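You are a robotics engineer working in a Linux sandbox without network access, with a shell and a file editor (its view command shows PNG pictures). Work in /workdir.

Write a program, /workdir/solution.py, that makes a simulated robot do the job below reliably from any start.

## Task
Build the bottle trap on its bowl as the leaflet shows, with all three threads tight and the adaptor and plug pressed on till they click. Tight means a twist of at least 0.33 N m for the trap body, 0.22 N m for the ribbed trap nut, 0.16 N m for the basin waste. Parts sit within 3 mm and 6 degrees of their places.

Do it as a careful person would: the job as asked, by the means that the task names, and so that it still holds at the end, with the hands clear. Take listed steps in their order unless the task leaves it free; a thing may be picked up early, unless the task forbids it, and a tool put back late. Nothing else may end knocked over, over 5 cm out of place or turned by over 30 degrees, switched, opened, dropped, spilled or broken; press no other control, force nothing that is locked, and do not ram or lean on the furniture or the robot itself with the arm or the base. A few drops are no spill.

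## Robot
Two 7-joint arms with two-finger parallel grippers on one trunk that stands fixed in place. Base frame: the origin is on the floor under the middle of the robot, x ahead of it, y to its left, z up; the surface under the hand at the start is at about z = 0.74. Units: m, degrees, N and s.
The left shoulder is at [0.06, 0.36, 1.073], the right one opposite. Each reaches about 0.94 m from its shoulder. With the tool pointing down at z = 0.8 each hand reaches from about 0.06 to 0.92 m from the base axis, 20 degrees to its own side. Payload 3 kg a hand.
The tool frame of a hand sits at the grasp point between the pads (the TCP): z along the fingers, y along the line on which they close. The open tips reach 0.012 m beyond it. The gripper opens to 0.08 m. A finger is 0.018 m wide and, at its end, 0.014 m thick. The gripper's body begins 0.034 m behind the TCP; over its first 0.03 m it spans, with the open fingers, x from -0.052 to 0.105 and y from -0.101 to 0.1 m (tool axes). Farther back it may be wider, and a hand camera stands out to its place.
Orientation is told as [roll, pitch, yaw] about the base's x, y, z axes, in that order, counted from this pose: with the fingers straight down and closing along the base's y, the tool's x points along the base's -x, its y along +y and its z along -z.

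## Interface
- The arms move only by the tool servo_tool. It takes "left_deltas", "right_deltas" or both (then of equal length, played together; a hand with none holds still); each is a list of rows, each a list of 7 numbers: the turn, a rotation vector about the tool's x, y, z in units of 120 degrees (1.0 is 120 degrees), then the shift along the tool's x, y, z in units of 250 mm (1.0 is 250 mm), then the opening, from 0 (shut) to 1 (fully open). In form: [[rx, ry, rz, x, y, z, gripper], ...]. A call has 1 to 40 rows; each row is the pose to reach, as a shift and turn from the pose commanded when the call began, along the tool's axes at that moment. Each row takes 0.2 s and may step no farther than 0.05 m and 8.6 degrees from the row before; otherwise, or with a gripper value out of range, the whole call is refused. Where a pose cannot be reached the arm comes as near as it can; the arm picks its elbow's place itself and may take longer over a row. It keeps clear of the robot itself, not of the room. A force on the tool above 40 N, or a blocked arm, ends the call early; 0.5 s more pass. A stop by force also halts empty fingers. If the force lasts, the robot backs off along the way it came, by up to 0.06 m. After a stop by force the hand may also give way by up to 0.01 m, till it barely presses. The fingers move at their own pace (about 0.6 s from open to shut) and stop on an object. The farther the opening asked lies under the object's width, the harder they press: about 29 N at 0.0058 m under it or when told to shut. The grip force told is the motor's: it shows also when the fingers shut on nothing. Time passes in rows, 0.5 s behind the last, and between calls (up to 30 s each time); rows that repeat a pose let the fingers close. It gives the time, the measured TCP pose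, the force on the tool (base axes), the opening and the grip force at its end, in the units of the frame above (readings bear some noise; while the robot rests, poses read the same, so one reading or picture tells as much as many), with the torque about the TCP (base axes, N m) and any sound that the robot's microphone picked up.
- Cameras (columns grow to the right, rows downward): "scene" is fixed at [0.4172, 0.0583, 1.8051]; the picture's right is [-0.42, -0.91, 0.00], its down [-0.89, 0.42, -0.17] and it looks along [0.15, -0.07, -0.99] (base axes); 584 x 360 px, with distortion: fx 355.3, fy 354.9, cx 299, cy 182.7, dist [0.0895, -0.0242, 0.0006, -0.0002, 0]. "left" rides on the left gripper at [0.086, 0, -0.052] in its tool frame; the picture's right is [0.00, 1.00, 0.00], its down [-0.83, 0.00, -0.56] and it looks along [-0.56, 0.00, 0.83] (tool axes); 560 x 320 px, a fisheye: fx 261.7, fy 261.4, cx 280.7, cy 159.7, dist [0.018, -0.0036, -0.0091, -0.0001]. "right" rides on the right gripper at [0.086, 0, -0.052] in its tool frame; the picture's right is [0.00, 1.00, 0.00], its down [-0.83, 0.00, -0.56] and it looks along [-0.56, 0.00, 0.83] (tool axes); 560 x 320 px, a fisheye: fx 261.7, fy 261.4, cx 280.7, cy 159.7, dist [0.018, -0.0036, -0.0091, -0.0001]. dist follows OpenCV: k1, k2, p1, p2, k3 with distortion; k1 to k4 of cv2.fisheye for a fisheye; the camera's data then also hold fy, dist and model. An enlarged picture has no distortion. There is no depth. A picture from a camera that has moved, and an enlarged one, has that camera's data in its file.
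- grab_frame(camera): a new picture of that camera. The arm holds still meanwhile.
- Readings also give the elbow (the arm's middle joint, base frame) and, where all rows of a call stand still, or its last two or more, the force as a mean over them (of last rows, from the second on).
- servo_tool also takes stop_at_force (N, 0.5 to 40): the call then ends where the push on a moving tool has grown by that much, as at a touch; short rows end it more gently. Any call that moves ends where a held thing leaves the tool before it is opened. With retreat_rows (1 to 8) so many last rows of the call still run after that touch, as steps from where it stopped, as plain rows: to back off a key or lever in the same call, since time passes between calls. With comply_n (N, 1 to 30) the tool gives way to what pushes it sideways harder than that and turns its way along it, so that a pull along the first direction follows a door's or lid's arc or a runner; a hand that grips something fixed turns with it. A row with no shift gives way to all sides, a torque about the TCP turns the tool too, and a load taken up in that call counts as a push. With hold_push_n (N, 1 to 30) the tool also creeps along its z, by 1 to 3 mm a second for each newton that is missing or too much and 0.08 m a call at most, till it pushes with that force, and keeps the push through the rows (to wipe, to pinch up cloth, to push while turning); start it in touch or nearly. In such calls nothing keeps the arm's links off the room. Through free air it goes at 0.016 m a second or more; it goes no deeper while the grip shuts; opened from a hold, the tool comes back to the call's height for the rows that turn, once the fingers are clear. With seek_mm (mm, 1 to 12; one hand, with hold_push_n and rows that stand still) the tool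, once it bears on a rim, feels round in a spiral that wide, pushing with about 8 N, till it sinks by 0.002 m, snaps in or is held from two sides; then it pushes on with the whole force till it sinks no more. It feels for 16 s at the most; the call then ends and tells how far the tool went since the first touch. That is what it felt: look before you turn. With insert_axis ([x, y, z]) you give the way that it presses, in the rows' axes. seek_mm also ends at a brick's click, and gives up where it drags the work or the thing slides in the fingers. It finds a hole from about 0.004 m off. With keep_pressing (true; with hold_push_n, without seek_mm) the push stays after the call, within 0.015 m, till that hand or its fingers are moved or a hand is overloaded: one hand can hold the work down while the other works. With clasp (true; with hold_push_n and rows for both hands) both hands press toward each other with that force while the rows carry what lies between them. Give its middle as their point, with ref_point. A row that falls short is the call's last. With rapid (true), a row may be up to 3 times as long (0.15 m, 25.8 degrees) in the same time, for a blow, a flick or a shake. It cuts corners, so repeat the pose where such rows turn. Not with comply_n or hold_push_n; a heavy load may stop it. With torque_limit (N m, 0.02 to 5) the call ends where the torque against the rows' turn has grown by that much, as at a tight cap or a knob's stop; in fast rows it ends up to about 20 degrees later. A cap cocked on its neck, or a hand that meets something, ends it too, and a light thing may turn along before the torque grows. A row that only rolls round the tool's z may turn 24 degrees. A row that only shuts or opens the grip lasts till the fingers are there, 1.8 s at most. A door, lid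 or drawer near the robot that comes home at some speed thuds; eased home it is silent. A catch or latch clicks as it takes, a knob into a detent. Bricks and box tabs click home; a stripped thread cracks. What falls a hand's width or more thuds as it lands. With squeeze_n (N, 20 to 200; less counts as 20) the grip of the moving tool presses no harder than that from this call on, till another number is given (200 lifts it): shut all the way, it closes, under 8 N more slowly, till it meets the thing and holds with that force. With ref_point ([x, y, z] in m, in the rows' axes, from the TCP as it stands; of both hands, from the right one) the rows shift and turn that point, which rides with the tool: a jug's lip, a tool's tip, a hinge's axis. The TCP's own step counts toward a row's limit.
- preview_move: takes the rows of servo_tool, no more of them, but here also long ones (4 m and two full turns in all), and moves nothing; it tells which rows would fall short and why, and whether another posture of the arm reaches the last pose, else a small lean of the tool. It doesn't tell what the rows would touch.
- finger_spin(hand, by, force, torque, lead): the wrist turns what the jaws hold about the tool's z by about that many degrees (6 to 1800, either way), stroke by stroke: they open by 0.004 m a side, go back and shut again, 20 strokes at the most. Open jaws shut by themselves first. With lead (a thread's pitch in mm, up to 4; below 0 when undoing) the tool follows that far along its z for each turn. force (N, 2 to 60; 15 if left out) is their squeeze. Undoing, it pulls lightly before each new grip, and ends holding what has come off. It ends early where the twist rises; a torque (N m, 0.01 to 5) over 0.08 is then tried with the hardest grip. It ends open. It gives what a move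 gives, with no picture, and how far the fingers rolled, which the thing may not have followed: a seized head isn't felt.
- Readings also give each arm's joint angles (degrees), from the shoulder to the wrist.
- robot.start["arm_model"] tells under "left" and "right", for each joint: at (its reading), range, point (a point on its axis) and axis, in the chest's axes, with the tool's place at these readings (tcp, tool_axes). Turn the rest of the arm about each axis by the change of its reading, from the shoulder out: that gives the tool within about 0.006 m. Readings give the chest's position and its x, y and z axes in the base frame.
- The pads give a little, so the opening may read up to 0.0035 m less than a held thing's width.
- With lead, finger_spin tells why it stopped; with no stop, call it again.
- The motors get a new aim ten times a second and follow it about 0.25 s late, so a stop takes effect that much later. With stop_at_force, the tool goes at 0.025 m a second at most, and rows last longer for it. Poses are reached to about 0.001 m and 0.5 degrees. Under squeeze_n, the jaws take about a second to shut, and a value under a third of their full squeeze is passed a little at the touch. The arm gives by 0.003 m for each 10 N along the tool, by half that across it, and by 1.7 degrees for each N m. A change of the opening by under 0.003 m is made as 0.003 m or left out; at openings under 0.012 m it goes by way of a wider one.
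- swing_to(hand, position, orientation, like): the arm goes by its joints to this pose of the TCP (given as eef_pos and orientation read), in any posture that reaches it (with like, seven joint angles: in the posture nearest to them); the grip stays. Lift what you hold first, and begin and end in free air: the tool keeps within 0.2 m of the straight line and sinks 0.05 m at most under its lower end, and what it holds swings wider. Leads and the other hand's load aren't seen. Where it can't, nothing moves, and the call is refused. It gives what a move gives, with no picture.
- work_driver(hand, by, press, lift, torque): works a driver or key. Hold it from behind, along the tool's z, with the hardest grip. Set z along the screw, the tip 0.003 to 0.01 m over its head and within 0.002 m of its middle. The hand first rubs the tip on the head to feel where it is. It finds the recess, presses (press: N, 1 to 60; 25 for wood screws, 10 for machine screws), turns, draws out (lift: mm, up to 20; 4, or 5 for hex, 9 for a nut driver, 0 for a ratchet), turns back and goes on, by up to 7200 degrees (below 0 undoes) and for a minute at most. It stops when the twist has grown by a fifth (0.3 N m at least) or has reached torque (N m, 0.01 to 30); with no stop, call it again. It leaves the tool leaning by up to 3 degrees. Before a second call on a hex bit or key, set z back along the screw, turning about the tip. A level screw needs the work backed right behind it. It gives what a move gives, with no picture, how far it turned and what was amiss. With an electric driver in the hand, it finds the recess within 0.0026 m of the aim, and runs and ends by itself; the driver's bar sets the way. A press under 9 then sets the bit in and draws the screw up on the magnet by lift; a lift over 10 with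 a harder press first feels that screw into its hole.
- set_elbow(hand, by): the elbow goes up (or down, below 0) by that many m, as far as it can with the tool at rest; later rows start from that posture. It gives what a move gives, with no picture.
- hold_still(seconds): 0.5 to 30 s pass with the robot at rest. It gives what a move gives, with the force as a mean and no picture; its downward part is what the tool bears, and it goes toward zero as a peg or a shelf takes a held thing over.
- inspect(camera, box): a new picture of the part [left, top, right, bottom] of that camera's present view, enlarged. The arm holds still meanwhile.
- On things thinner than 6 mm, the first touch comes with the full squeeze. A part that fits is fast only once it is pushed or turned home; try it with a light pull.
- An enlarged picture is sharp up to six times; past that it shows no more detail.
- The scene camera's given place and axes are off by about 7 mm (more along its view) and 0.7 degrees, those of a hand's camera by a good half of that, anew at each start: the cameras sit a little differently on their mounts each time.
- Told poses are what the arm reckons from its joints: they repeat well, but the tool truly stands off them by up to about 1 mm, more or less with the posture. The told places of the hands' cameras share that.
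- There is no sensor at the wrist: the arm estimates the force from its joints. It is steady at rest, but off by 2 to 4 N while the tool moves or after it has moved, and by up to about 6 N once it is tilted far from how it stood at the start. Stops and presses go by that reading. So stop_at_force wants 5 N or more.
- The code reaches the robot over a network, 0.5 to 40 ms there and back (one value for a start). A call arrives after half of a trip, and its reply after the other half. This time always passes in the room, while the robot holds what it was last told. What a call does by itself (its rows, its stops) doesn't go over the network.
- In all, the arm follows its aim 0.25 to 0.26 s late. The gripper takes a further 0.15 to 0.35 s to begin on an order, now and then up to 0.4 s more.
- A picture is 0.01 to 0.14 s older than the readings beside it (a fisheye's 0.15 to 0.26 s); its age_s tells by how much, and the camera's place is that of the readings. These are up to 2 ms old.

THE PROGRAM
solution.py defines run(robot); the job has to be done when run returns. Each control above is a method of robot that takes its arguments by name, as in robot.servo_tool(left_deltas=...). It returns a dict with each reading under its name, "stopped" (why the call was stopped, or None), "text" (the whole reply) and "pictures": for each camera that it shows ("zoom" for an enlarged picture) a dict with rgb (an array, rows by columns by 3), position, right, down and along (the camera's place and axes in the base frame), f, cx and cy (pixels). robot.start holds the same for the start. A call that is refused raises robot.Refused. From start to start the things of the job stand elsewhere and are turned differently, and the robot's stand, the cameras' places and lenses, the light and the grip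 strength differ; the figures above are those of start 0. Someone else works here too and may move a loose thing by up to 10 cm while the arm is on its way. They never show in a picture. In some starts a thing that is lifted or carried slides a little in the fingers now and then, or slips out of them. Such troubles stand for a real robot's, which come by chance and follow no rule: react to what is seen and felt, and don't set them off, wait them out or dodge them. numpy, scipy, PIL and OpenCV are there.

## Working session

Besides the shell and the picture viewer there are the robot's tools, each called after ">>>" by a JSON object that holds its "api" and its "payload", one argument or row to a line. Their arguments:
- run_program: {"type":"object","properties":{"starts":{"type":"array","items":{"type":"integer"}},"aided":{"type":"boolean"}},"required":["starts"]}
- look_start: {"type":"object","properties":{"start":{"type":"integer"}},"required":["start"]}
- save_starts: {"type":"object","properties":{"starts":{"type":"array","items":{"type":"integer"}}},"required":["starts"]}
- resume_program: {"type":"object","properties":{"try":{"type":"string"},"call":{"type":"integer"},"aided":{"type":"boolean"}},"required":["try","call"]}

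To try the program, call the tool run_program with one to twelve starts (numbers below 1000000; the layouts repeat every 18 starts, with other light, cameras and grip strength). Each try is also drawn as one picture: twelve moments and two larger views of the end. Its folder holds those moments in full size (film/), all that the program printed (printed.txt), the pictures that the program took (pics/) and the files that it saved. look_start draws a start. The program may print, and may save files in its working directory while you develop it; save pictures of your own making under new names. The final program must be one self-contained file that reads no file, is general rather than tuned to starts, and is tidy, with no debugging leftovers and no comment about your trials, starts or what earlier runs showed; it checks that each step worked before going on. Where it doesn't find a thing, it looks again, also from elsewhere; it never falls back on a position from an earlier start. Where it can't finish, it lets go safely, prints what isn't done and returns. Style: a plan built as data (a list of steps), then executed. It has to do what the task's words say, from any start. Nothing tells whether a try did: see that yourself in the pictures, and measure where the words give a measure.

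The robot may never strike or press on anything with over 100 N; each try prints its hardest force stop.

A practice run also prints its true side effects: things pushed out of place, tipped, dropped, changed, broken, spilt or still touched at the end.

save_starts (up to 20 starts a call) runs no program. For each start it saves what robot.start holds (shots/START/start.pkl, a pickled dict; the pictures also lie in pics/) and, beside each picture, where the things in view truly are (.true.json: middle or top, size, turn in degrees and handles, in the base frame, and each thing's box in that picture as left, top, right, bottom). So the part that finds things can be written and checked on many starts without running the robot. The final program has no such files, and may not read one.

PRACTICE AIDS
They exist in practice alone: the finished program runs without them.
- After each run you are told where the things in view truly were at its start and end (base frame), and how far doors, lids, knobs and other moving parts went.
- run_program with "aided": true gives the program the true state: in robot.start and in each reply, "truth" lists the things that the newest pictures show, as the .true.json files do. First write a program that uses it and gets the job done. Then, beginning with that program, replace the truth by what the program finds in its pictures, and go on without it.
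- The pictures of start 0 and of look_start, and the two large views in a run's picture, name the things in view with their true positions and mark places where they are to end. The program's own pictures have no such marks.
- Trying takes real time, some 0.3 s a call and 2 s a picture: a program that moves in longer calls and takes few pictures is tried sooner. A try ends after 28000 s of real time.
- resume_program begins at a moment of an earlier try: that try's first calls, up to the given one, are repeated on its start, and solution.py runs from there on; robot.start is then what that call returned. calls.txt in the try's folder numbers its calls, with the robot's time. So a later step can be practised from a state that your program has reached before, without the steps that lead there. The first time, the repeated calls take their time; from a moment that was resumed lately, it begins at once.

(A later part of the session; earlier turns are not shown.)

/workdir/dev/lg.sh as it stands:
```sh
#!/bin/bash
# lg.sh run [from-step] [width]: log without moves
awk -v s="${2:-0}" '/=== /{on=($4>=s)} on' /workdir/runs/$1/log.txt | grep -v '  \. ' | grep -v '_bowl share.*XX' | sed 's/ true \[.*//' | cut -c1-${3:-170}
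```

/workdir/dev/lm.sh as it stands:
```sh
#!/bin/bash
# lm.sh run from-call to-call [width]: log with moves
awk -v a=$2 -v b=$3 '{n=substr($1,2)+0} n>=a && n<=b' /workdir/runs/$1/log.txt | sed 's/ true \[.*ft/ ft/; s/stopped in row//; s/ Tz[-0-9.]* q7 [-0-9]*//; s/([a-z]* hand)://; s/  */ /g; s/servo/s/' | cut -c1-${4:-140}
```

>>> {"api": "run_program", "payload": {
  "starts": [199,200,201,202,203,204,206,210,212,213,214,215],
  "aided": true
}}

```text
start 199: the program ran to its end; ended at 782 s after 363 calls; force stops 6, the hardest at 40 N; side effects: bt body is still touched; picture: runs/036_start199/film.png
truly, at the start (base frame, m): bowl seal middle [0.523, 0.2, 0.763], turned -90.0 degrees; dip tube middle [0.492, -0.069, 0.776], turned -79.0 degrees; inlet pipe middle [0.572, 0.093, 0.796], turned -134.0 degrees; cone seal middle [0.523, -0.2, 0.763], turned -90.0 degrees; slip ring middle [0.693, 0.1, 0.763], turned -90.0 degrees; trap body middle [0.704, -0.328, 0.778], turned 29.0 degrees; ribbed trap nut middle [0.6, -0.152, 0.762], turned -174.0 degrees; waste adaptor middle [0.453, -0.276, 0.77], turned 93.0 degrees; basin waste middle [0.653, 0.178, 0.776], turned 174.0 degrees; click plug middle [0.563, 0.393, 0.757], turned -34.0 degrees; trap bowl middle [0.633, -0.05, 0.778], turned -90.0 degrees; bottle trap board middle [0.598, -0.05, 0.759], turned -90.0 degrees
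truly, at the end (base frame, m): bowl seal middle [0.358, -0.559, 1.07], turned -178.0 degrees; dip tube middle [0.359, -0.559, 1.072], turned -137.0 degrees; inlet pipe middle [0.572, 0.093, 0.796], turned -134.0 degrees; cone seal middle [0.523, -0.2, 0.763], turned -90.0 degrees; slip ring middle [0.693, 0.1, 0.763], turned -90.0 degrees; trap body middle [0.373, -0.557, 1.115], turned 9.0 degrees; ribbed trap nut middle [0.6, -0.152, 0.762], turned -174.0 degrees; waste adaptor middle [0.453, -0.276, 0.77], turned 93.0 degrees; basin waste middle [0.653, 0.178, 0.776], turned 174.0 degrees; click plug middle [0.563, 0.393, 0.757], turned -34.0 degrees; trap bowl middle [0.358, -0.559, 1.054], turned -178.0 degrees
truly, parts that move: bench leaf turns from 0 (shut) to 90 (open) degrees: -0 at the start, -0 to -0 on the way, -0 at the end
e slipped out of the fingers.
While trying to put the dip tube onto the bowl: there is no way to bring the dip tube to its place.
While trying to put the dip tube onto the bowl: there is no way to bring the dip tube to its place.
While trying to put the dip tube onto the bowl: there is no way to bring the dip tube to its place.
While trying to put the dip tube onto the bowl: there is no way to bring the dip tube to its place.
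While trying to put the trap body onto the dip tube: the trap body slipped out of the fingers.
While trying to put the trap body onto the dip tube: the trap body does not sit right.
While trying to put the trap body onto the dip tube: the trap body caught on its way down.
While trying to put the trap body onto the dip tube: the right arm was stopped: stopped in row 26 (right hand): the force on the tool passed its limit at 40 N (the readings are from after the stop); the commanded pose is now the measured one.
While trying to put the trap body onto the dip tube: the right arm was stopped: stopped in row 8 (right hand): the force on the tool passed its limit at 40 N (the readings are from after the stop); the commanded pose is now the measured one.
While trying to put the trap body onto the dip tube: the right arm was stopped: stopped in row 8 (right hand): the force on the tool passed its limit at 40 N (the readings are from after the stop); the commanded pose is now the measured one.
While trying to put the trap body onto the dip tube: the right arm was stopped: stopped in row 12 (right hand): the force on the tool passed its limit at 40 N (the readings are from after the stop); the commanded pose is now the measured one.
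While trying to put the trap body onto the dip tube: the right arm was stopped: stopped in row 9 (right hand): the force on the tool passed its limit at 40 N (the readings are from after the stop); the commanded pose is now the measured one.
Not done: put the trap body onto the dip tube.
Not done: screw the trap body tight.
Not done: put the inlet pipe onto the trap body.
Not done: put the cone seal onto the inlet pipe.
Not done: put the slip ring onto the inlet pipe.
Not done: put the trap nut onto the inlet pipe.
Not done: screw the trap nut tight.
Not done: put the adaptor onto the inlet pipe.
Not done: press the adaptor on till it clicks.
Not done: put the basin waste onto the adaptor.
Not done: screw the basin waste tight.
Not done: put the plug onto the basin waste.
Not done: press the plug on till it clicks.

start 200: the program ran to its end; ended at 1035 s after 366 calls; force stops 0; side effects: none; picture: runs/036_start200/film.png
truly, at the start (base frame, m): bowl seal middle [0.473, 0.2, 0.763], turned -90.0 degrees; dip tube middle [0.462, -0.021, 0.776], turned -166.0 degrees; inlet pipe middle [0.517, 0.087, 0.796], turned 90.0 degrees; cone seal middle [0.473, -0.2, 0.763], turned -90.0 degrees; slip ring middle [0.643, 0.1, 0.763], turned -90.0 degrees; trap body middle [0.661, -0.301, 0.778], turned 67.0 degrees; ribbed trap nut middle [0.671, -0.035, 0.762], turned 147.0 degrees; waste adaptor middle [0.484, -0.385, 0.77], turned 130.0 degrees; basin waste middle [0.595, 0.188, 0.776], turned -179.0 degrees; click plug middle [0.646, 0.264, 0.769], turned -3.0 degrees; trap bowl middle [0.583, -0.05, 0.778], turned -90.0 degrees; bottle trap board middle [0.548, -0.05, 0.759], turned -90.0 degrees; bottle trap leaflet middle [0.852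, 0.039, 0.873], turned -91.0 degrees
truly, at the end (base frame, m): bowl seal middle [0.583, -0.051, 0.794], turned -94.0 degrees; dip tube middle [0.583, -0.051, 0.796], turned -165.0 degrees; inlet pipe middle [0.583, -0.051, 0.864], turned 92.0 degrees; cone seal middle [0.583, -0.05, 0.874], turned -97.0 degrees; slip ring middle [0.583, -0.051, 0.878], turned -88.0 degrees; trap body middle [0.584, -0.064, 0.833], turned -89.0 degrees; ribbed trap nut middle [0.583, -0.05, 0.873], turned -43.0 degrees; waste adaptor middle [0.583, -0.051, 0.908], turned 130.0 degrees; basin waste middle [0.583, -0.051, 0.936], turned -180.0 degrees; click plug middle [0.583, -0.051, 0.953], turned -3.0 degrees
While trying to put the cone seal onto the inlet pipe: the cone seal does not sit right.
The bottle trap is built.

start 201: the program ran to its end; ended at 1172 s after 408 calls; force stops 0; side effects: none; picture: runs/036_start201/film.png
truly, at the start (base frame, m): bowl seal middle [0.423, 0.25, 0.763], turned -90.0 degrees; dip tube middle [0.742, 0.227, 0.764], turned 178.0 degrees; inlet pipe middle [0.473, -0.024, 0.796], turned 98.0 degrees; cone seal middle [0.423, -0.15, 0.763], turned -90.0 degrees; slip ring middle [0.593, 0.15, 0.763], turned -90.0 degrees; trap body middle [0.365, -0.301, 0.777], turned -22.0 degrees; ribbed trap nut middle [0.439, 0.072, 0.762], turned 99.0 degrees; waste adaptor middle [0.618, -0.257, 0.77], turned 87.0 degrees; basin waste middle [0.595, 0.363, 0.776], turned 53.0 degrees; click plug middle [0.424, 0.377, 0.769], turned -117.0 degrees; bottle trap leaflet middle [0.792, -0.026, 0.873], turned -88.0 degrees; trap bowl middle [0.533, 0.0, 0.778], turned -90.0 degrees; bottle trap board middle [0.498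, 0.0, 0.759], turned -90.0 degrees
truly, at the end (base frame, m): bowl seal middle [0.533, 0.0, 0.794], turned -77.0 degrees; dip tube middle [0.533, 0.0, 0.796], turned 166.0 degrees; inlet pipe middle [0.533, 0.0, 0.864], turned 98.0 degrees; cone seal middle [0.533, 0.0, 0.874], turned -93.0 degrees; slip ring middle [0.533, 0.0, 0.878], turned -91.0 degrees; trap body middle [0.533, -0.014, 0.833], turned -91.0 degrees; ribbed trap nut middle [0.533, 0.0, 0.873], turned -94.0 degrees; waste adaptor middle [0.533, 0.0, 0.908], turned 83.0 degrees; basin waste middle [0.533, 0.0, 0.936], turned 83.0 degrees; click plug middle [0.533, 0.0, 0.953], turned -117.0 degrees
While trying to put the bowl seal onto the bowl: the bowl seal slipped out of the fingers.
While trying to put the basin waste onto the adaptor: the basin waste slipped out of the fingers.
The bottle trap is built.

start 202: the program ran to its end; ended at 1054 s after 361 calls; force stops 0; side effects: none; picture: runs/036_start202/film.png
truly, at the start (base frame, m): bowl seal middle [0.423, 0.2, 0.763], turned -90.0 degrees; dip tube middle [0.385, -0.021, 0.776], turned -88.0 degrees; inlet pipe middle [0.498, 0.043, 0.796], turned 136.0 degrees; cone seal middle [0.423, -0.2, 0.763], turned -90.0 degrees; slip ring middle [0.593, 0.1, 0.763], turned -90.0 degrees; trap body middle [0.558, -0.349, 0.778], turned 77.0 degrees; ribbed trap nut middle [0.658, -0.097, 0.758], turned 126.0 degrees; waste adaptor middle [0.391, -0.373, 0.77], turned 61.0 degrees; basin waste middle [0.515, 0.179, 0.776], turned -105.0 degrees; click plug middle [0.551, 0.312, 0.769], turned 38.0 degrees; trap bowl middle [0.533, -0.05, 0.778], turned -90.0 degrees; bottle trap board middle [0.498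, -0.05, 0.759], turned -90.0 degrees; bottle trap leaflet middle [0.8, -0.05, 0.873], turned -90.0 degrees
truly, at the end (base frame, m): bowl seal middle [0.533, -0.05, 0.794], turned -92.0 degrees; dip tube middle [0.533, -0.05, 0.796], turned -92.0 degrees; inlet pipe middle [0.533, -0.05, 0.864], turned 138.0 degrees; cone seal middle [0.533, -0.05, 0.874], turned -88.0 degrees; slip ring middle [0.533, -0.05, 0.878], turned -91.0 degrees; trap body middle [0.533, -0.064, 0.833], turned -92.0 degrees; ribbed trap nut middle [0.533, -0.05, 0.873], turned 132.0 degrees; waste adaptor middle [0.533, -0.05, 0.908], turned 63.0 degrees; basin waste middle [0.533, -0.05, 0.936], turned -98.0 degrees; click plug middle [0.533, -0.05, 0.953], turned 38.0 degrees
truly, parts that move: bench leaf turns from 0 (shut) to 90 (open) degrees: -0 at the start, -0 to -0 on the way, -0 at the end
The bottle trap is built.

start 203: the program ran to its end; ended at 989 s after 355 calls; force stops 0; side effects: none; picture: runs/036_start203/film.png
truly, at the start (base frame, m): bowl seal middle [0.573, 0.2, 0.763], turned -90.0 degrees; dip tube middle [0.52, -0.131, 0.776], turned -25.0 degrees; inlet pipe middle [0.682, 0.079, 0.796], turned -37.0 degrees; cone seal middle [0.573, -0.2, 0.763], turned -90.0 degrees; slip ring middle [0.743, 0.1, 0.763], turned -90.0 degrees; trap body middle [0.602, -0.393, 0.778], turned -29.0 degrees; ribbed trap nut middle [0.762, -0.112, 0.762], turned 65.0 degrees; waste adaptor middle [0.604, -0.295, 0.77], turned -170.0 degrees; basin waste middle [0.54, 0.319, 0.776], turned 9.0 degrees; click plug middle [0.779, 0.217, 0.769], turned 149.0 degrees; trap bowl middle [0.683, -0.05, 0.778], turned -90.0 degrees; bottle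 trap board middle [0.648, -0.05, 0.759], turned -90.0 degrees; bottle trap leaflet middle [0.925, -0.069, 0.873], turned -92.0 degrees
truly, at the end (base frame, m): bowl seal middle [0.683, -0.05, 0.794], turned -92.0 degrees; dip tube middle [0.683, -0.05, 0.796], turned -24.0 degrees; inlet pipe middle [0.683, -0.05, 0.864], turned -42.0 degrees; cone seal middle [0.683, -0.05, 0.874], turned -86.0 degrees; slip ring middle [0.683, -0.05, 0.878], turned -92.0 degrees; trap body middle [0.683, -0.064, 0.833], turned -90.0 degrees; ribbed trap nut middle [0.683, -0.05, 0.873], turned -127.0 degrees; waste adaptor middle [0.683, -0.05, 0.908], turned -173.0 degrees; basin waste middle [0.683, -0.05, 0.936], turned 10.0 degrees; click plug middle [0.683, -0.05, 0.953], turned 164.0 degrees
The bottle trap is built.

start 204: the program ran to its end; ended at 1304 s after 439 calls; force stops 0; side effects: none; picture: runs/036_start204/film.png
truly, at the start (base frame, m): bowl seal middle [0.473, 0.25, 0.763], turned -90.0 degrees; dip tube middle [0.652, 0.213, 0.776], turned 88.0 degrees; inlet pipe middle [0.524, 0.034, 0.796], turned -159.0 degrees; cone seal middle [0.473, -0.15, 0.763], turned -90.0 degrees; slip ring middle [0.643, 0.15, 0.763], turned -90.0 degrees; trap body middle [0.63, -0.32, 0.778], turned -26.0 degrees; ribbed trap nut middle [0.62, -0.195, 0.762], turned -16.0 degrees; waste adaptor middle [0.416, -0.225, 0.77], turned -115.0 degrees; basin waste middle [0.581, 0.402, 0.776], turned -110.0 degrees; click plug middle [0.486, 0.386, 0.769], turned -160.0 degrees; trap bowl middle [0.583, 0.0, 0.778], turned -90.0 degrees; bottle trap board middle [0.548, 0.0, 0.759], turned -90.0 degrees; bottle trap leaflet middle [0.83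, -0.006, 0.873], turned -86.0 degrees
truly, at the end (base frame, m): bowl seal middle [0.583, 0.0, 0.794], turned -77.0 degrees; dip tube middle [0.584, -0.001, 0.796], turned 88.0 degrees; inlet pipe middle [0.584, 0.0, 0.864], turned -157.0 degrees; cone seal middle [0.584, 0.0, 0.874], turned -98.0 degrees; slip ring middle [0.584, 0.0, 0.878], turned -93.0 degrees; trap body middle [0.583, -0.014, 0.833], turned -91.0 degrees; ribbed trap nut middle [0.583, 0.0, 0.873], turned 160.0 degrees; waste adaptor middle [0.584, 0.0, 0.908], turned -109.0 degrees; basin waste middle [0.584, 0.0, 0.936], turned -103.0 degrees; click plug middle [0.584, 0.0, 0.953], turned -159.0 degrees
While trying to put the trap body onto the dip tube: the trap body slipped out of the fingers.
While trying to put the adaptor onto the inlet pipe: the fingers missed the adaptor.
While trying to put the adaptor onto the inlet pipe: the adaptor slipped out of the fingers.
The bottle trap is built.

start 206: the program ran to its end; ended at 964 s after 357 calls; force stops 0; side effects: none; picture: runs/036_start206/film.png
truly, at the start (base frame, m): bowl seal middle [0.623, 0.1, 0.763], turned -90.0 degrees; dip tube middle [0.584, -0.015, 0.776], turned 165.0 degrees; inlet pipe middle [0.667, 0.003, 0.796], turned 98.0 degrees; cone seal middle [0.623, -0.3, 0.763], turned -90.0 degrees; slip ring middle [0.793, 0.0, 0.763], turned -90.0 degrees; trap body middle [0.691, -0.474, 0.778], turned -52.0 degrees; ribbed trap nut middle [0.66, -0.19, 0.762], turned 145.0 degrees; waste adaptor middle [0.57, -0.478, 0.77], turned 73.0 degrees; basin waste middle [0.574, 0.183, 0.776], turned 80.0 degrees; click plug middle [0.788, 0.157, 0.769], turned 17.0 degrees; bottle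 trap board middle [0.698, -0.15, 0.759], turned -90.0 degrees; trap bowl middle [0.733, -0.15, 0.778], turned -90.0 degrees
truly, at the end (base frame, m): bowl seal middle [0.734, -0.15, 0.794], turned -90.0 degrees; dip tube middle [0.733, -0.15, 0.796], turned 165.0 degrees; inlet pipe middle [0.733, -0.149, 0.864], turned 98.0 degrees; cone seal middle [0.733, -0.15, 0.874], turned -87.0 degrees; trap body middle [0.733, -0.164, 0.833], turned -89.0 degrees; ribbed trap nut middle [0.733, -0.15, 0.873], turned -47.0 degrees; waste adaptor middle [0.733, -0.149, 0.908], turned 73.0 degrees; basin waste middle [0.733, -0.149, 0.936], turned 80.0 degrees; click plug middle [0.733, -0.149, 0.953], turned 48.0 degrees
The bottle trap is built.

start 210: the program ran to its end; ended at 959 s after 351 calls; force stops 0; side effects: none; picture: runs/036_start210/film.png
truly, at the start (base frame, m): bowl seal middle [0.573, 0.25, 0.763], turned -90.0 degrees; dip tube middle [0.761, -0.104, 0.776], turned 124.0 degrees; inlet pipe middle [0.673, 0.115, 0.796], turned 100.0 degrees; cone seal middle [0.573, -0.15, 0.763], turned -90.0 degrees; slip ring middle [0.743, 0.15, 0.763], turned -90.0 degrees; trap body middle [0.706, -0.302, 0.778], turned -65.0 degrees; ribbed trap nut middle [0.808, 0.121, 0.758], turned 88.0 degrees; waste adaptor middle [0.508, -0.297, 0.77], turned 79.0 degrees; basin waste middle [0.726, 0.382, 0.776], turned 12.0 degrees; click plug middle [0.737, 0.272, 0.769], turned 119.0 degrees; trap bowl middle [0.683, 0.0, 0.778], turned -90.0 degrees; bottle trap board middle [0.648, 0.0, 0.759], turned -90.0 degrees
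truly, at the end (base frame, m): bowl seal middle [0.683, 0.0, 0.794], turned 116.0 degrees; dip tube middle [0.683, 0.0, 0.796], turned 127.0 degrees; inlet pipe middle [0.682, 0.0, 0.864], turned 86.0 degrees; cone seal middle [0.683, 0.0, 0.874], turned -90.0 degrees; slip ring middle [0.683, 0.0, 0.878], turned -92.0 degrees; trap body middle [0.682, -0.014, 0.833], turned -91.0 degrees; ribbed trap nut middle [0.683, 0.0, 0.873], turned -91.0 degrees; waste adaptor middle [0.682, 0.0, 0.908], turned 80.0 degrees; basin waste middle [0.682, 0.0, 0.936], turned 12.0 degrees; click plug middle [0.683, 0.0, 0.953], turned 120.0 degrees
While trying to put the bowl seal onto the bowl: the bowl seal slipped out of the fingers.
While trying to put the inlet pipe onto the trap body: the inlet pipe slipped out of the fingers.
The bottle trap is built.

start 212: the program ran to its end; ended at 1091 s after 380 calls; force stops 0; side effects: none; picture: runs/036_start212/film.png
truly, at the start (base frame, m): bowl seal middle [0.473, 0.15, 0.763], turned -90.0 degrees; dip tube middle [0.486, -0.176, 0.776], turned 95.0 degrees; inlet pipe middle [0.606, -0.034, 0.796], turned -78.0 degrees; cone seal middle [0.473, -0.25, 0.763], turned -90.0 degrees; slip ring middle [0.643, 0.05, 0.763], turned -90.0 degrees; trap body middle [0.513, -0.334, 0.778], turned -167.0 degrees; ribbed trap nut middle [0.663, -0.143, 0.762], turned -27.0 degrees; waste adaptor middle [0.553, -0.429, 0.77], turned -80.0 degrees; basin waste middle [0.619, 0.129, 0.776], turned 69.0 degrees; click plug middle [0.481, 0.243, 0.769], turned 113.0 degrees; trap bowl middle [0.583, -0.1, 0.778], turned -90.0 degrees; bottle trap board middle [0.548, -0.1, 0.759], turned -90.0 degrees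; bottle trap leaflet middle [0.846, -0.085, 0.873], turned -91.0 degrees
truly, at the end (base frame, m): bowl seal middle [0.581, -0.097, 0.794], turned -96.0 degrees; dip tube middle [0.582, -0.098, 0.796], turned 98.0 degrees; inlet pipe middle [0.582, -0.098, 0.864], turned -84.0 degrees; cone seal middle [0.581, -0.098, 0.874], turned -31.0 degrees; slip ring middle [0.582, -0.098, 0.878], turned -90.0 degrees; trap body middle [0.581, -0.112, 0.833], turned -92.0 degrees; ribbed trap nut middle [0.582, -0.098, 0.873], turned 141.0 degrees; waste adaptor middle [0.582, -0.098, 0.908], turned -83.0 degrees; basin waste middle [0.582, -0.098, 0.936], turned 67.0 degrees; click plug middle [0.582, -0.098, 0.953], turned 113.0 degrees
truly, parts that move: bench leaf turns from 0 (shut) to 90 (open) degrees: -0 at the start, -0 to -0 on the way, -0 at the end
While trying to put the cone seal onto the inlet pipe: the cone seal slipped out of the fingers.
The bottle trap is built.

start 213: the program ran to its end; ended at 999 s after 371 calls; force stops 0; side effects: none; picture: runs/036_start213/film.png
truly, at the start (base frame, m): bowl seal middle [0.573, 0.25, 0.763], turned -90.0 degrees; dip tube middle [0.527, 0.083, 0.776], turned 106.0 degrees; inlet pipe middle [0.599, 0.091, 0.796], turned 85.0 degrees; cone seal middle [0.573, -0.15, 0.763], turned -90.0 degrees; slip ring middle [0.743, 0.15, 0.763], turned -90.0 degrees; trap body middle [0.67, -0.317, 0.778], turned 58.0 degrees; ribbed trap nut middle [0.679, -0.085, 0.762], turned -177.0 degrees; waste adaptor middle [0.569, -0.334, 0.77], turned -53.0 degrees; basin waste middle [0.538, 0.371, 0.776], turned -133.0 degrees; click plug middle [0.761, 0.282, 0.769], turned 153.0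 degrees; trap bowl middle [0.683, 0.0, 0.778], turned -90.0 degrees; bottle trap board middle [0.648, 0.0, 0.759], turned -90.0 degrees; bottle trap leaflet middle [0.93, 0.021, 0.873], turned -89.0 degrees
truly, at the end (base frame, m): bowl seal middle [0.683, 0.0, 0.794], turned -106.0 degrees; dip tube middle [0.684, 0.0, 0.796], turned 105.0 degrees; inlet pipe middle [0.684, 0.0, 0.864], turned 85.0 degrees; cone seal middle [0.684, 0.0, 0.874], turned -89.0 degrees; slip ring middle [0.684, 0.0, 0.878], turned -89.0 degrees; trap body middle [0.684, -0.014, 0.833], turned -89.0 degrees; ribbed trap nut middle [0.683, 0.0, 0.873], turned -13.0 degrees; waste adaptor middle [0.684, 0.0, 0.908], turned -52.0 degrees; basin waste middle [0.684, 0.0, 0.936], turned -132.0 degrees; click plug middle [0.684, 0.0, 0.953], turned 118.0 degrees
While trying to put the inlet pipe onto the trap body: the inlet pipe slipped out of the fingers.
While trying to put the plug onto the basin waste: the plug slipped out of the fingers.
The bottle trap is built.

start 214: the program ran to its end; ended at 1146 s after 397 calls; force stops 0; side effects: none; picture: runs/036_start214/film.png
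truly, at the start (base frame, m): bowl seal middle [0.623, 0.2, 0.763], turned -90.0 degrees; dip tube middle [0.584, 0.124, 0.776], turned -104.0 degrees; inlet pipe middle [0.659, -0.018, 0.796], turned -99.0 degrees; cone seal middle [0.623, -0.2, 0.763], turned -90.0 degrees; slip ring middle [0.793, 0.1, 0.763], turned -90.0 degrees; trap body middle [0.723, -0.298, 0.778], turned 36.0 degrees; ribbed trap nut middle [0.585, -0.13, 0.762], turned 84.0 degrees; waste adaptor middle [0.592, -0.356, 0.77], turned -45.0 degrees; basin waste middle [0.638, 0.323, 0.776], turned -7.0 degrees; click plug middle [0.783, 0.315, 0.769], turned -74.0 degrees; bottle trap board middle [0.698, -0.05, 0.759], turned -90.0 degrees; trap bowl middle [0.733, -0.05, 0.778], turned -90.0 degrees
truly, at the end (base frame, m): bowl seal middle [0.733, -0.05, 0.794], turned -70.0 degrees; dip tube middle [0.733, -0.05, 0.796], turned -108.0 degrees; inlet pipe middle [0.733, -0.05, 0.864], turned -97.0 degrees; cone seal middle [0.733, -0.05, 0.874], turned -95.0 degrees; slip ring middle [0.733, -0.05, 0.878], turned -93.0 degrees; trap body middle [0.733, -0.064, 0.833], turned -92.0 degrees; ribbed trap nut middle [0.733, -0.05, 0.873], turned -111.0 degrees; waste adaptor middle [0.733, -0.05, 0.908], turned -45.0 degrees; basin waste middle [0.733, -0.05, 0.936], turned 128.0 degrees; click plug middle [0.733, -0.05, 0.953], turned -74.0 degrees
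While trying to put the bowl seal onto the bowl: the bowl seal does not sit right.
While trying to put the bowl seal onto the bowl: the bowl seal does not sit right.
The bottle trap is built.

start 215: the program ran to its end; ended at 997 s after 350 calls; force stops 1, the hardest at 40 N; side effects: none; picture: runs/036_start215/film.png
truly, at the start (base frame, m): bowl seal middle [0.423, 0.3, 0.763], turned -90.0 degrees; dip tube middle [0.584, -0.022, 0.776], turned 43.0 degrees; inlet pipe middle [0.52, 0.235, 0.796], turned 47.0 degrees; cone seal middle [0.423, -0.1, 0.763], turned -90.0 degrees; slip ring middle [0.593, 0.2, 0.763], turned -90.0 degrees; trap body middle [0.487, -0.221, 0.778], turned 49.0 degrees; ribbed trap nut middle [0.352, 0.078, 0.762], turned -37.0 degrees; waste adaptor middle [0.365, -0.215, 0.77], turned -170.0 degrees; basin waste middle [0.613, 0.289, 0.776], turned -172.0 degrees; click plug middle [0.557, 0.416, 0.769], turned -36.0 degrees; trap bowl middle [0.533, 0.05, 0.778], turned -90.0 degrees; bottle trap board middle [0.498, 0.05, 0.759], turned -90.0 degrees; bottle trap leaflet middle [0.789, 0.153, 0.873], turned -92.0 degrees
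truly, at the end (base frame, m): bowl seal middle [0.533, 0.05, 0.794], turned -77.0 degrees; dip tube middle [0.533, 0.05, 0.796], turned 51.0 degrees; inlet pipe middle [0.533, 0.05, 0.864], turned 44.0 degrees; cone seal middle [0.533, 0.05, 0.874], turned -82.0 degrees; slip ring middle [0.533, 0.05, 0.878], turned -94.0 degrees; trap body middle [0.533, 0.036, 0.833], turned -92.0 degrees; ribbed trap nut middle [0.533, 0.05, 0.873], turned 127.0 degrees; waste adaptor middle [0.533, 0.05, 0.908], turned -170.0 degrees; basin waste middle [0.533, 0.05, 0.936], turned -172.0 degrees; click plug middle [0.533, 0.05, 0.953], turned -35.0 degrees
truly, parts that move: bench leaf turns from 0 (shut) to 90 (open) degrees: -0 at the start, -0 to -0 on the way, -0 at the end
While trying to put the cone seal onto the inlet pipe: the cone seal slipped out of the fingers.
The bottle trap is built.
```

```bash
cd /workdir; dev/lg.sh 036_start199 3 150 | head -130
```

```text
[97 235s] === 3 put the dip tube onto the bowl (try 0) real 403s cpu 39s
[97 235s] choose dip seat   ('left', 0, 0, [-0.5, 0.87, 0.0])
[100 240s] ov035_dip share 0.90 moved [1.3 0.1 0.3] err [ 1.2 -0.2  0.1] tilt 0/0
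[105 250s] MISHAP the dip tube slipped out of the fingers
[105 250s] === 3 put the dip tube onto the bowl (try 1) real 432s cpu 41s
[110 265s] hunt dip x1 0.16 0s err [ 108.2 -107.5  -13.4] tilt 6/72
[110 265s] hunt dip x98 0.63 3s err [-1.1 -0.5  0. ] tilt 72/72
[112 273s] ov036_dip share 0.78 moved [ 0.8 -0.8  0.5] err [-0.4 -1.4  0.6] tilt 72/72
[112 273s] choose dip seat   None
[112 273s] choose dip    None
[112 273s] choose dip  flip  ('right', 120, 0, [0.97, 0.26, 0.0])
[116 285s] ov037_dip share 0.84 moved [-0.5  1.6  0.3] err [-0.9  0.2  0.8] tilt 72/72
[122 298s] ov038_dip share 0.84 moved [ 0.3 -0.1  0.3] err [-0.2 -0.1  0.3] tilt 72/72
[122 298s] ov039_dip share 0.82 moved [ 0.2 -0.1  0.1] err [-0.2 -0.   0.1] tilt 72/72
[126 305s] choose dip seat   None
[126 305s] choose dip    None
[126 305s] choose dip  flip  ('right', 105, 0, [0.71, -0.71, 0.0])
[129 309s] ov040_dip share 0.91 moved [ 0.1 -0.4 -0.3] err [0.1 0.4 0.4] tilt 73/72
[136 330s] ov041_dip share 0.83 moved [ 0.6 -1.   0.7] err [ 0.4 -0.9 -0.2] tilt 75/75
[136 330s] ov042_dip share 0.75 moved [ 0.5 -0.9  0.4] err [ 0.3 -0.8 -0.3] tilt 75/75
[140 337s] choose dip seat   None
[140 337s] choose dip    None
[140 337s] choose dip  flip  ('right', 105, 0, [-0.87, -0.5, 0.0])
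[143 340s] ov043_dip share 0.90 moved [-7.4 -3.3  0. ] err [ 0.3 -0.9  0.9] tilt 73/73
[149 352s] ov044_dip share 0.87 moved [ 0.5 -0.4 -0. ] err [ 0.6 -1.4 -0. ] tilt 73/73
[149 352s] ov045_dip share 0.83 moved [ 0.4 -0.4 -0.1] err [ 0.5 -1.4 -0.1] tilt 73/73
[153 359s] MISHAP there is no way to bring the dip tube to its place
[153 359s] === 3 put the dip tube onto the bowl (try 2) real 644s cpu 52s
[153 359s] choose dip seat   None
[153 359s] choose dip    None
[153 359s] choose dip  flip  ('right', 105, 0, [-0.87, -0.5, 0.0])
[156 363s] ov046_dip share 0.91 moved [ 1.3  1.2 -0.6] err [ 0.9 -0.2  0.5] tilt 73/73
[162 375s] ov047_dip share 0.88 moved [ 0.7 -1.3  0.3] err [-0.7 -0.8  0.6] tilt 72/72
[162 375s] ov048_dip share 0.78 moved [ 0.3 -0.7 -0.2] err [-0.8 -0.3  0.1] tilt 72/72
[166 382s] choose dip seat   None
[166 382s] choose dip    None
[166 382s] choose dip  flip  ('right', 105, 0, [-0.87, 0.5, 0.0])
[169 386s] ov049_dip share 0.90 moved [ 1.   0.7 -0.4] err [-0.2 -1.4  0.9] tilt 73/73
[175 397s] ov050_dip share 0.89 moved [ 0.5 -0.5 -0.1] err [-0.5 -0.7 -0.3] tilt 73/73
[175 397s] ov051_dip share 0.87 moved [ 0.3 -0.4 -0. ] err [-0.6 -0.6 -0.2] tilt 73/73
[179 404s] choose dip seat   None
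[179 404s] choose dip    None
[179 404s] choose dip  flip  ('right', 105, 0, [-0.87, 0.5, 0.0])
[182 408s] ov052_dip share 0.87 moved [ 4.7 -1.6 -0.5] err [-0.1 -1.1  0.6] tilt 73/72
[188 420s] ov053_dip share 0.83 moved [ 0.8 -0.3  0.5] err [ 0.9 -0.7  0.4] tilt 73/73
[188 420s] ov054_dip share 0.83 moved [ 0.6 -0.2  0.2] err [ 0.7 -0.6  0.1] tilt 73/73
[192 427s] MISHAP there is no way to bring the dip tube to its place
[192 427s] === 3 put the dip tube onto the bowl (try 3) real 786s cpu 57s
[192 427s] choose dip seat   None
[192 427s] choose dip    None
[192 427s] choose dip  flip  ('right', 105, 0, [-0.97, -0.26, 0.0])
[195 430s] ov055_dip share 0.89 moved [-0.4  0.4  0.1] err [-0.3 -0.8  0.8] tilt 73/72
[201 442s] ov056_dip share 0.84 moved [ 0.6 -0.2 -0.5] err [ 0.2 -1.1 -0.1] tilt 73/73
[201 442s] ov057_dip share 0.83 moved [ 0.5 -0.2 -0.2] err [ 0.2 -1.1  0. ] tilt 73/73
[205 449s] choose dip seat   None
[205 449s] choose dip    None
[205 449s] choose dip  flip  ('right', 105, 0, [-0.71, -0.71, 0.0])
[208 452s] ov058_dip share 0.93 moved [-0.7  0.3 -0.5] err [ 0.2 -0.9  0.6] tilt 73/72
[214 464s] ov059_dip share 0.81 moved [ 0.3 -0.3 -0.4] err [ 0.5 -0.6 -0.1] tilt 74/73
[214 464s] ov060_dip share 0.82 moved [ 0.3 -0.3 -0.1] err [ 0.5 -0.5  0.4] tilt 73/73
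[218 471s] choose dip seat   None
[218 471s] choose dip    None
[218 471s] choose dip  flip  ('right', 105, 0, [-0.97, -0.26, 0.0])
[221 475s] ov061_dip share 0.92 moved [ 0.4  0.4 -0.6] err [ 0.2 -0.8  0.4] tilt 73/72
[227 486s] ov062_dip share 0.81 moved [0.1 0.1 0.7] err [ 0.6 -0.1 -0. ] tilt 73/73
[227 486s] ov063_dip share 0.83 moved [0.  0.1 0. ] err [ 0.6 -0.  -0.5] tilt 73/73
[231 493s] MISHAP there is no way to bring the dip tube to its place
[231 493s] === 3 put the dip tube onto the bowl (try 4) real 922s cpu 63s
[231 493s] choose dip seat   None
[231 493s] choose dip    None
[231 493s] choose dip  flip  ('right', 105, 0, [-0.71, -0.71, 0.0])
[234 497s] ov064_dip share 0.92 moved [-0.5  0.8 -0.5] err [ 0.2 -0.6  0.6] tilt 73/72
[240 509s] ov065_dip share 0.80 moved [ 0.3  0.1 -0.1] err [ 0.8 -0.6  0.5] tilt 73/73
[240 509s] ov066_dip share 0.82 moved [ 0.2  0.  -0. ] err [ 0.7 -0.6  0.4] tilt 73/73
[244 516s] choose dip seat   None
[244 516s] choose dip    None
[244 516s] choose dip  flip  ('right', 105, 0, [-0.97, -0.26, 0.0])
[247 519s] ov067_dip share 0.91 moved [ 0.2  0.3 -0.6] err [-0.1 -1.   0.4] tilt 73/72
[253 531s] ov068_dip share 0.83 moved [ 0.6  0.1 -0.3] err [ 0.2 -0.1 -0.1] tilt 73/72
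[253 531s] ov069_dip share 0.85 moved [ 0.5  0.  -0.1] err [ 0.1 -0.1 -0. ] tilt 73/72
[257 538s] choose dip seat   None
[257 538s] choose dip    None
[257 538s] choose dip  flip  ('right', 105, 0, [-0.71, -0.71, 0.0])
[260 542s] ov070_dip share 0.94 moved [-0.6  0.1 -0.6] err [ 0.3 -0.   0.6] tilt 73/72
[266 554s] ov071_dip share 0.76 moved [ 1.  -0.5  0.4] err [ 0.1 -0.9  0.5] tilt 90/89
[266 554s] ov072_dip share 0.12 moved [0.1 0.1 0. ] err [-1.2  0.7  6.7] tilt 73/89
[269 570s] ov073_dip share 0.81 moved [-0.  -0.5 -0.4] err [-0.3  0.1  0.1] tilt 73/72
[269 570s] ov074_dip share 0.77 moved [-0.1 -0.4 -0.2] err [-0.4  0.2  0.2] tilt 73/72
[273 576s] MISHAP there is no way to bring the dip tube to its place
[273 576s] === 3 put the dip tube onto the bowl (try 5) real 1099s cpu 70s
[273 576s] choose dip seat   ('right', -15, 0, [-0.71, 0.71, 0.0])
[277 590s] ov075_dip share 0.91 moved [ 0.4 -1.7 -0.4] err [ 0.5 -0.2  0.8] tilt 73/72
[283 605s] ov076_dip share 0.77 moved [-0.5 -0.5  0.4] err [ 0.4 -0.6  0.2] tilt 1/1
[283 605s] ov077_dip share 0.77 moved [-0.2 -0.5  0.3] err [ 0.5 -0.6  0.1] tilt 1/1
[283 605s] ov078_bowl share 0.76 moved [-0.7  0.2  0. ] err [ 0.2 -0.  -0.5] tilt 0/0
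[289 618s] ov079_dip share 0.85 moved [ 0.1 -0.8 -0.1] err [-0.  -0.7 -0.4] tilt 1/0
[289 618s] done: err [-0.  -0.7 -0.3] tilt 0/0
[289 618s] === 4 put the trap body onto the dip tube (try 0) real 1179s cpu 73s
[289 618s] choose body seat   ('right', -30, 0, [0.87, 0.5, 0.0])
[292 628s] ov080_body share 0.83 moved [0.3 0.  0.6] err [-0.5  0.2 -0.1] tilt 91/92
[297 638s] MISHAP the trap body slipped out of the fingers
[297 638s] === 4 put the trap body onto the dip tube (try 1) real 1214s cpu 74s
[301 646s] hunt body x48 0.00 4s err [  8.5  -3.2 -26. ] tilt 89/0
[301 646s] hunt body x192 0.65 13s err [-0.1  0.2 -1.5] tilt 0/0
[301 646s] choose body seat   ('right', 0, 0, [-0.87, 0.5, 0.0])
[304 670s] ov081_body share 0.73 moved [-0.7 -0.9 -0.6] err [-0.5 -0.4 -0.8] tilt 1/0
[310 683s] ov082_body share 0.73 moved [-0.5 -0.5 -0.3] err [ 0.3 -0.4 -0. ] tilt 0/0
[310 683s] ov083_body share 0.68 moved [-0.3 -0.4 -0.1] err [-0.5 -0.6  0.1] tilt 0/0
[310 683s] ov084_dip share 0.58 moved [0.  0.1 0. ] err [ 0.  -0.5 -0.2] tilt 0/0
[316 694s] ov085_body share 0.78 moved [-0.3  0.3 -0.8] err [ 0.1 -0.3 -0.9] tilt 0/0
[316 694s] MISHAP the trap body does not sit right
[316 694s] === 4 put the trap body onto the dip tube (try 2) real 1321s cpu 98s
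[318 701s] ov086_body share 0.72 moved [-0.7 -0.1 -1. ] err [-0.4 -0.5 -1.1] tilt 0/0
[318 701s] choose body seat   ('right', 0, 0, [-0.87, 0.5, 0.0])
[320 707s] ov087_body share 0.75 moved [ 0.2  0.2 -0. ] err [-0.1 -0.5 -1.1] tilt 0/0
[326 718s] ov088_body share 0.61 moved [-0.3 -0.2  0.6] err [-0.7 -1.3  0.1] tilt 1/0
[326 718s] ov089_body share 0.63 moved [-0.2 -0.   0.3] err [-0.6 -1.1 -0.2] tilt 1/0
[326 718s] ov090_dip share 0.18 moved [-0.6  1.2  0. ] err [  0.4   1.7 -59.2] tilt 0/0
[328 721s] ov091_body share 0.68 moved [0.3 0.1 0. ] err [ 0.5 -0.9 -0.6] tilt 0/0
[328 721s] ov092_body share 0.66 moved [ 0.3 -0.1  0.1] err [ 0.5 -1.  -0.6] tilt 0/0
[328 721s] ov093_dip share 0.48 moved [-2.1  0.6  2.6] err [ -2.1   0.1 -25.6] tilt 0/0
[356 754s] MISHAP the trap body caught on its way down
[363 782s] END real 1598s cpu 112s
```

View /workdir/runs/036_start199/film.png

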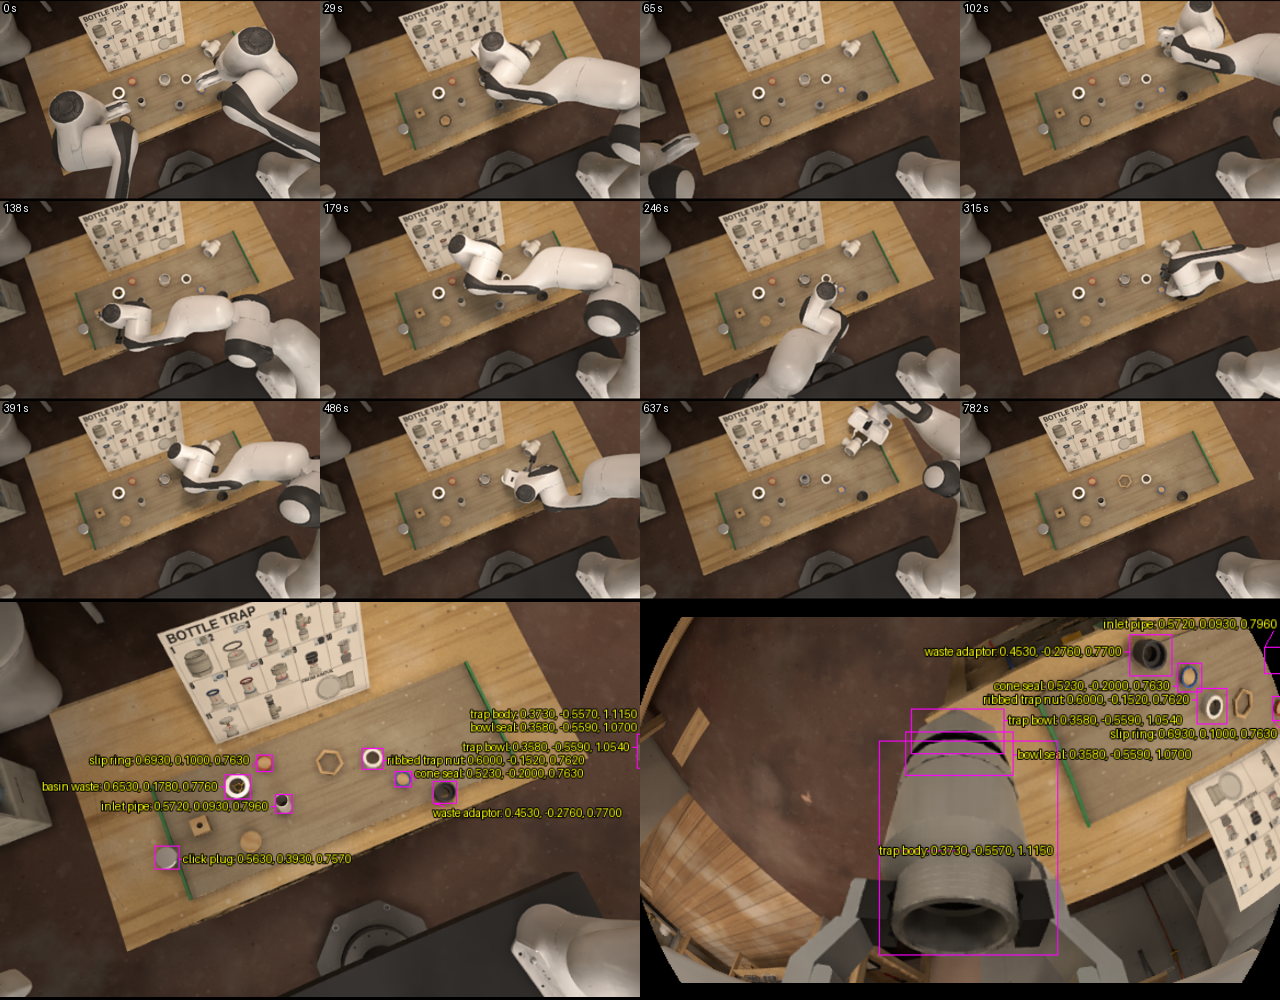

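```bash
cd /workdir && grep -h 'ov08[1-7]_body' runs/036_start199/log.txt | sed 's/true \[.*\] yaw/yaw/' | cut -c1-160; dev/lm.sh 036_start199 309 326; for r in runs/03[56]_*; do echo $(basename $r) $(grep 'done:' -B2 $r/log.txt | grep -A0 '_body' | sed 's/.*yaw \([-0-9.]*\).*/\1/' | tr '\n' ' ') $(grep '_pipe\|_body' $r/log.txt | grep _body | tail -1 | sed 's/.*yaw \([-0-9.]*\).*/end \1/'); done
```

```text
[304 670s] ov081_body share 0.73 moved [-0.7 -0.9 -0.6] err [-0.5 -0.4 -0.8] tilt 1/0 yaw 3.0 ft [0.752, 0.828]
[310 683s] ov082_body share 0.73 moved [-0.5 -0.5 -0.3] err [ 0.3 -0.4 -0. ] tilt 0/0 yaw 97.0 ft [0.859, 0.935]
[310 683s] ov083_body share 0.68 moved [-0.3 -0.4 -0.1] err [-0.5 -0.6  0.1] tilt 0/0 yaw 97.0 ft [0.859, 0.935]
[316 694s] ov085_body share 0.78 moved [-0.3  0.3 -0.8] err [ 0.1 -0.3 -0.9] tilt 0/0 yaw 97.0 ft [0.802, 0.878]
[318 701s] ov086_body share 0.72 moved [-0.7 -0.1 -1. ] err [-0.4 -0.5 -1.1] tilt 0/0 yaw 97.0 ft [0.802, 0.878]
[320 707s] ov087_body share 0.75 moved [ 0.2  0.2 -0. ] err [-0.1 -0.5 -1.1] tilt 0/0 yaw 97.0 ft [0.802, 0.878]
[309 683s] . r s19 [633. -51.4 933.9] [ 0.1 -0.2 158.7] w39.1 g39 F[-1.1 -1.2 1.9] 
[310 683s] ov082_body share 0.73 moved [-0.5 -0.5 -0.3] err [ 0.3 -0.4 -0. ] tilt 0/0 ft [0.859, 0.935]
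[310 683s] ov083_body share 0.68 moved [-0.3 -0.4 -0.1] err [-0.5 -0.6 0.1] tilt 0/0 ft [0.859, 0.935]
[310 683s] ov084_dip share 0.58 moved [0. 0.1 0. ] err [ 0. -0.5 -0.2] tilt 0/0 ft [0.772, 0.82]
[311 685s] . r s3 [633.1 -51.3 904.3] [ -0.3 -0.2 159.1] w39.1 g40 F[-2.8 0.7 -1. ] 
[312 689s] . r s14 [633.9 -50.8 876.8] [ -0.3 -0.2 159.1] w39.1 g40 F[-0.1 0.8 1.1] 14 TOUCH
[313 690s] . r s2 [633.9 -50.8 876.8] [ -0.3 -0.2 159.1] w55.1 g0 F[-0.3 0.7 0.7] 
[314 691s] . r s4 [633.6 -51. 906.6] [ -0.3 -0.2 159.1] w55.1 g0 F[-2. -0.8 1.2] 
[315 694s] . r s11 [641.6 -50.9 946.8] [ 0.2 0. 178.3] w55.1 g0 F[-2.4 -0.1 1.2] 
[316 694s] ov085_body share 0.78 moved [-0.3 0.3 -0.8] err [ 0.1 -0.3 -0.9] tilt 0/0 ft [0.802, 0.878]
[316 694s] MISHAP the trap body does not sit right
[316 694s] === 4 put the trap body onto the dip tube (try 2) real 1321s cpu 98s
[317 701s] . r s22 [632.3 -59.3 946.9] [-0.1 0. 88.4] w55.1 g0 F[-3.1 0.3 0.7] 
[318 701s] ov086_body share 0.72 moved [-0.7 -0.1 -1. ] err [-0.4 -0.5 -1.1] tilt 0/0 ft [0.802, 0.878]
[318 701s] choose body seat ('right', 0, 0, [-0.87, 0.5, 0.0])
[319 707s] . r s9 [632.4 -50.4 944.9] [ 0. 0.3 60. ] w55.1 g0 F[-3.6 -1. 2.8] 
[320 707s] ov087_body share 0.75 moved [ 0.2 0.2 -0. ] err [-0.1 -0.5 -1.1] tilt 0/0 ft [0.802, 0.878]
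[321 709s] . r s2 [632.7 -50.4 920.3] [ 0. 0.3 60. ] w55.1 g0 F[-0.6 1.1 1.3] 
[322 713s] . r s19 [632.5 -49.9 875. ] [ 0.1 -0.2 60. ] w55.1 g0 F[-1.8 -0.8 1.4] 
[323 715s] . r s3 [632.4 -49.9 875.1] [ 0.2 -0.2 60. ] w39.3 g40 F[-1.7 -0.9 1.3] 
[324 716s] . r s3 [632.2 -50.2 904.5] [ 0.2 -0.1 60. ] w39.3 g40 F[-3.7 0.6 1.4] 
[325 718s] . r s8 [632.1 -50.2 933.7] [ 0.4 0.1 63.9] w39.3 g40 F[-2.1 -0.8 0.5] 
[326 718s] ov088_body share 0.61 moved [-0.3 -0.2 0.6] err [-0.7 -1.3 0.1] tilt 1/0 ft [0.86, 0.937]
[326 718s] ov089_body share 0.63 moved [-0.2 -0. 0.3] err [-0.6 -1.1 -0.2] tilt 1/0 ft [0.86, 0.937]
[326 718s] ov090_dip share 0.18 moved [-0.6 1.2 0. ] err [ 0.4 1.7 -59.2] tilt 0/0 ft [0.83, 0.879]
035_start198 102.0 end -91.0
035_start199 102.0 end -88.0
035_start201
035_start202 103.0 end -91.0
035_start203 103.0 end -91.0
035_start204 103.0 end -90.0
035_start205 105.0 end -89.0
035_start207 102.0 end -92.0
035_start208 101.0 end -92.0
035_start209 102.0 end -91.0
035_start210 101.0 end -92.0
035_start211 101.0 end -91.0
036_start199 end 101.0
036_start200 102.0 end -91.0
036_start201 102.0 end -91.0
036_start202 103.0 end -92.0
036_start203 102.0 end -90.0
036_start204 102.0 end -91.0
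036_start206 103.0 end -88.0
036_start210 103.0 end -90.0
036_start212 102.0 end -93.0
036_start213 103.0 end -90.0
036_start214 102.0 end -89.0
036_start215 102.0 end -90.0
```

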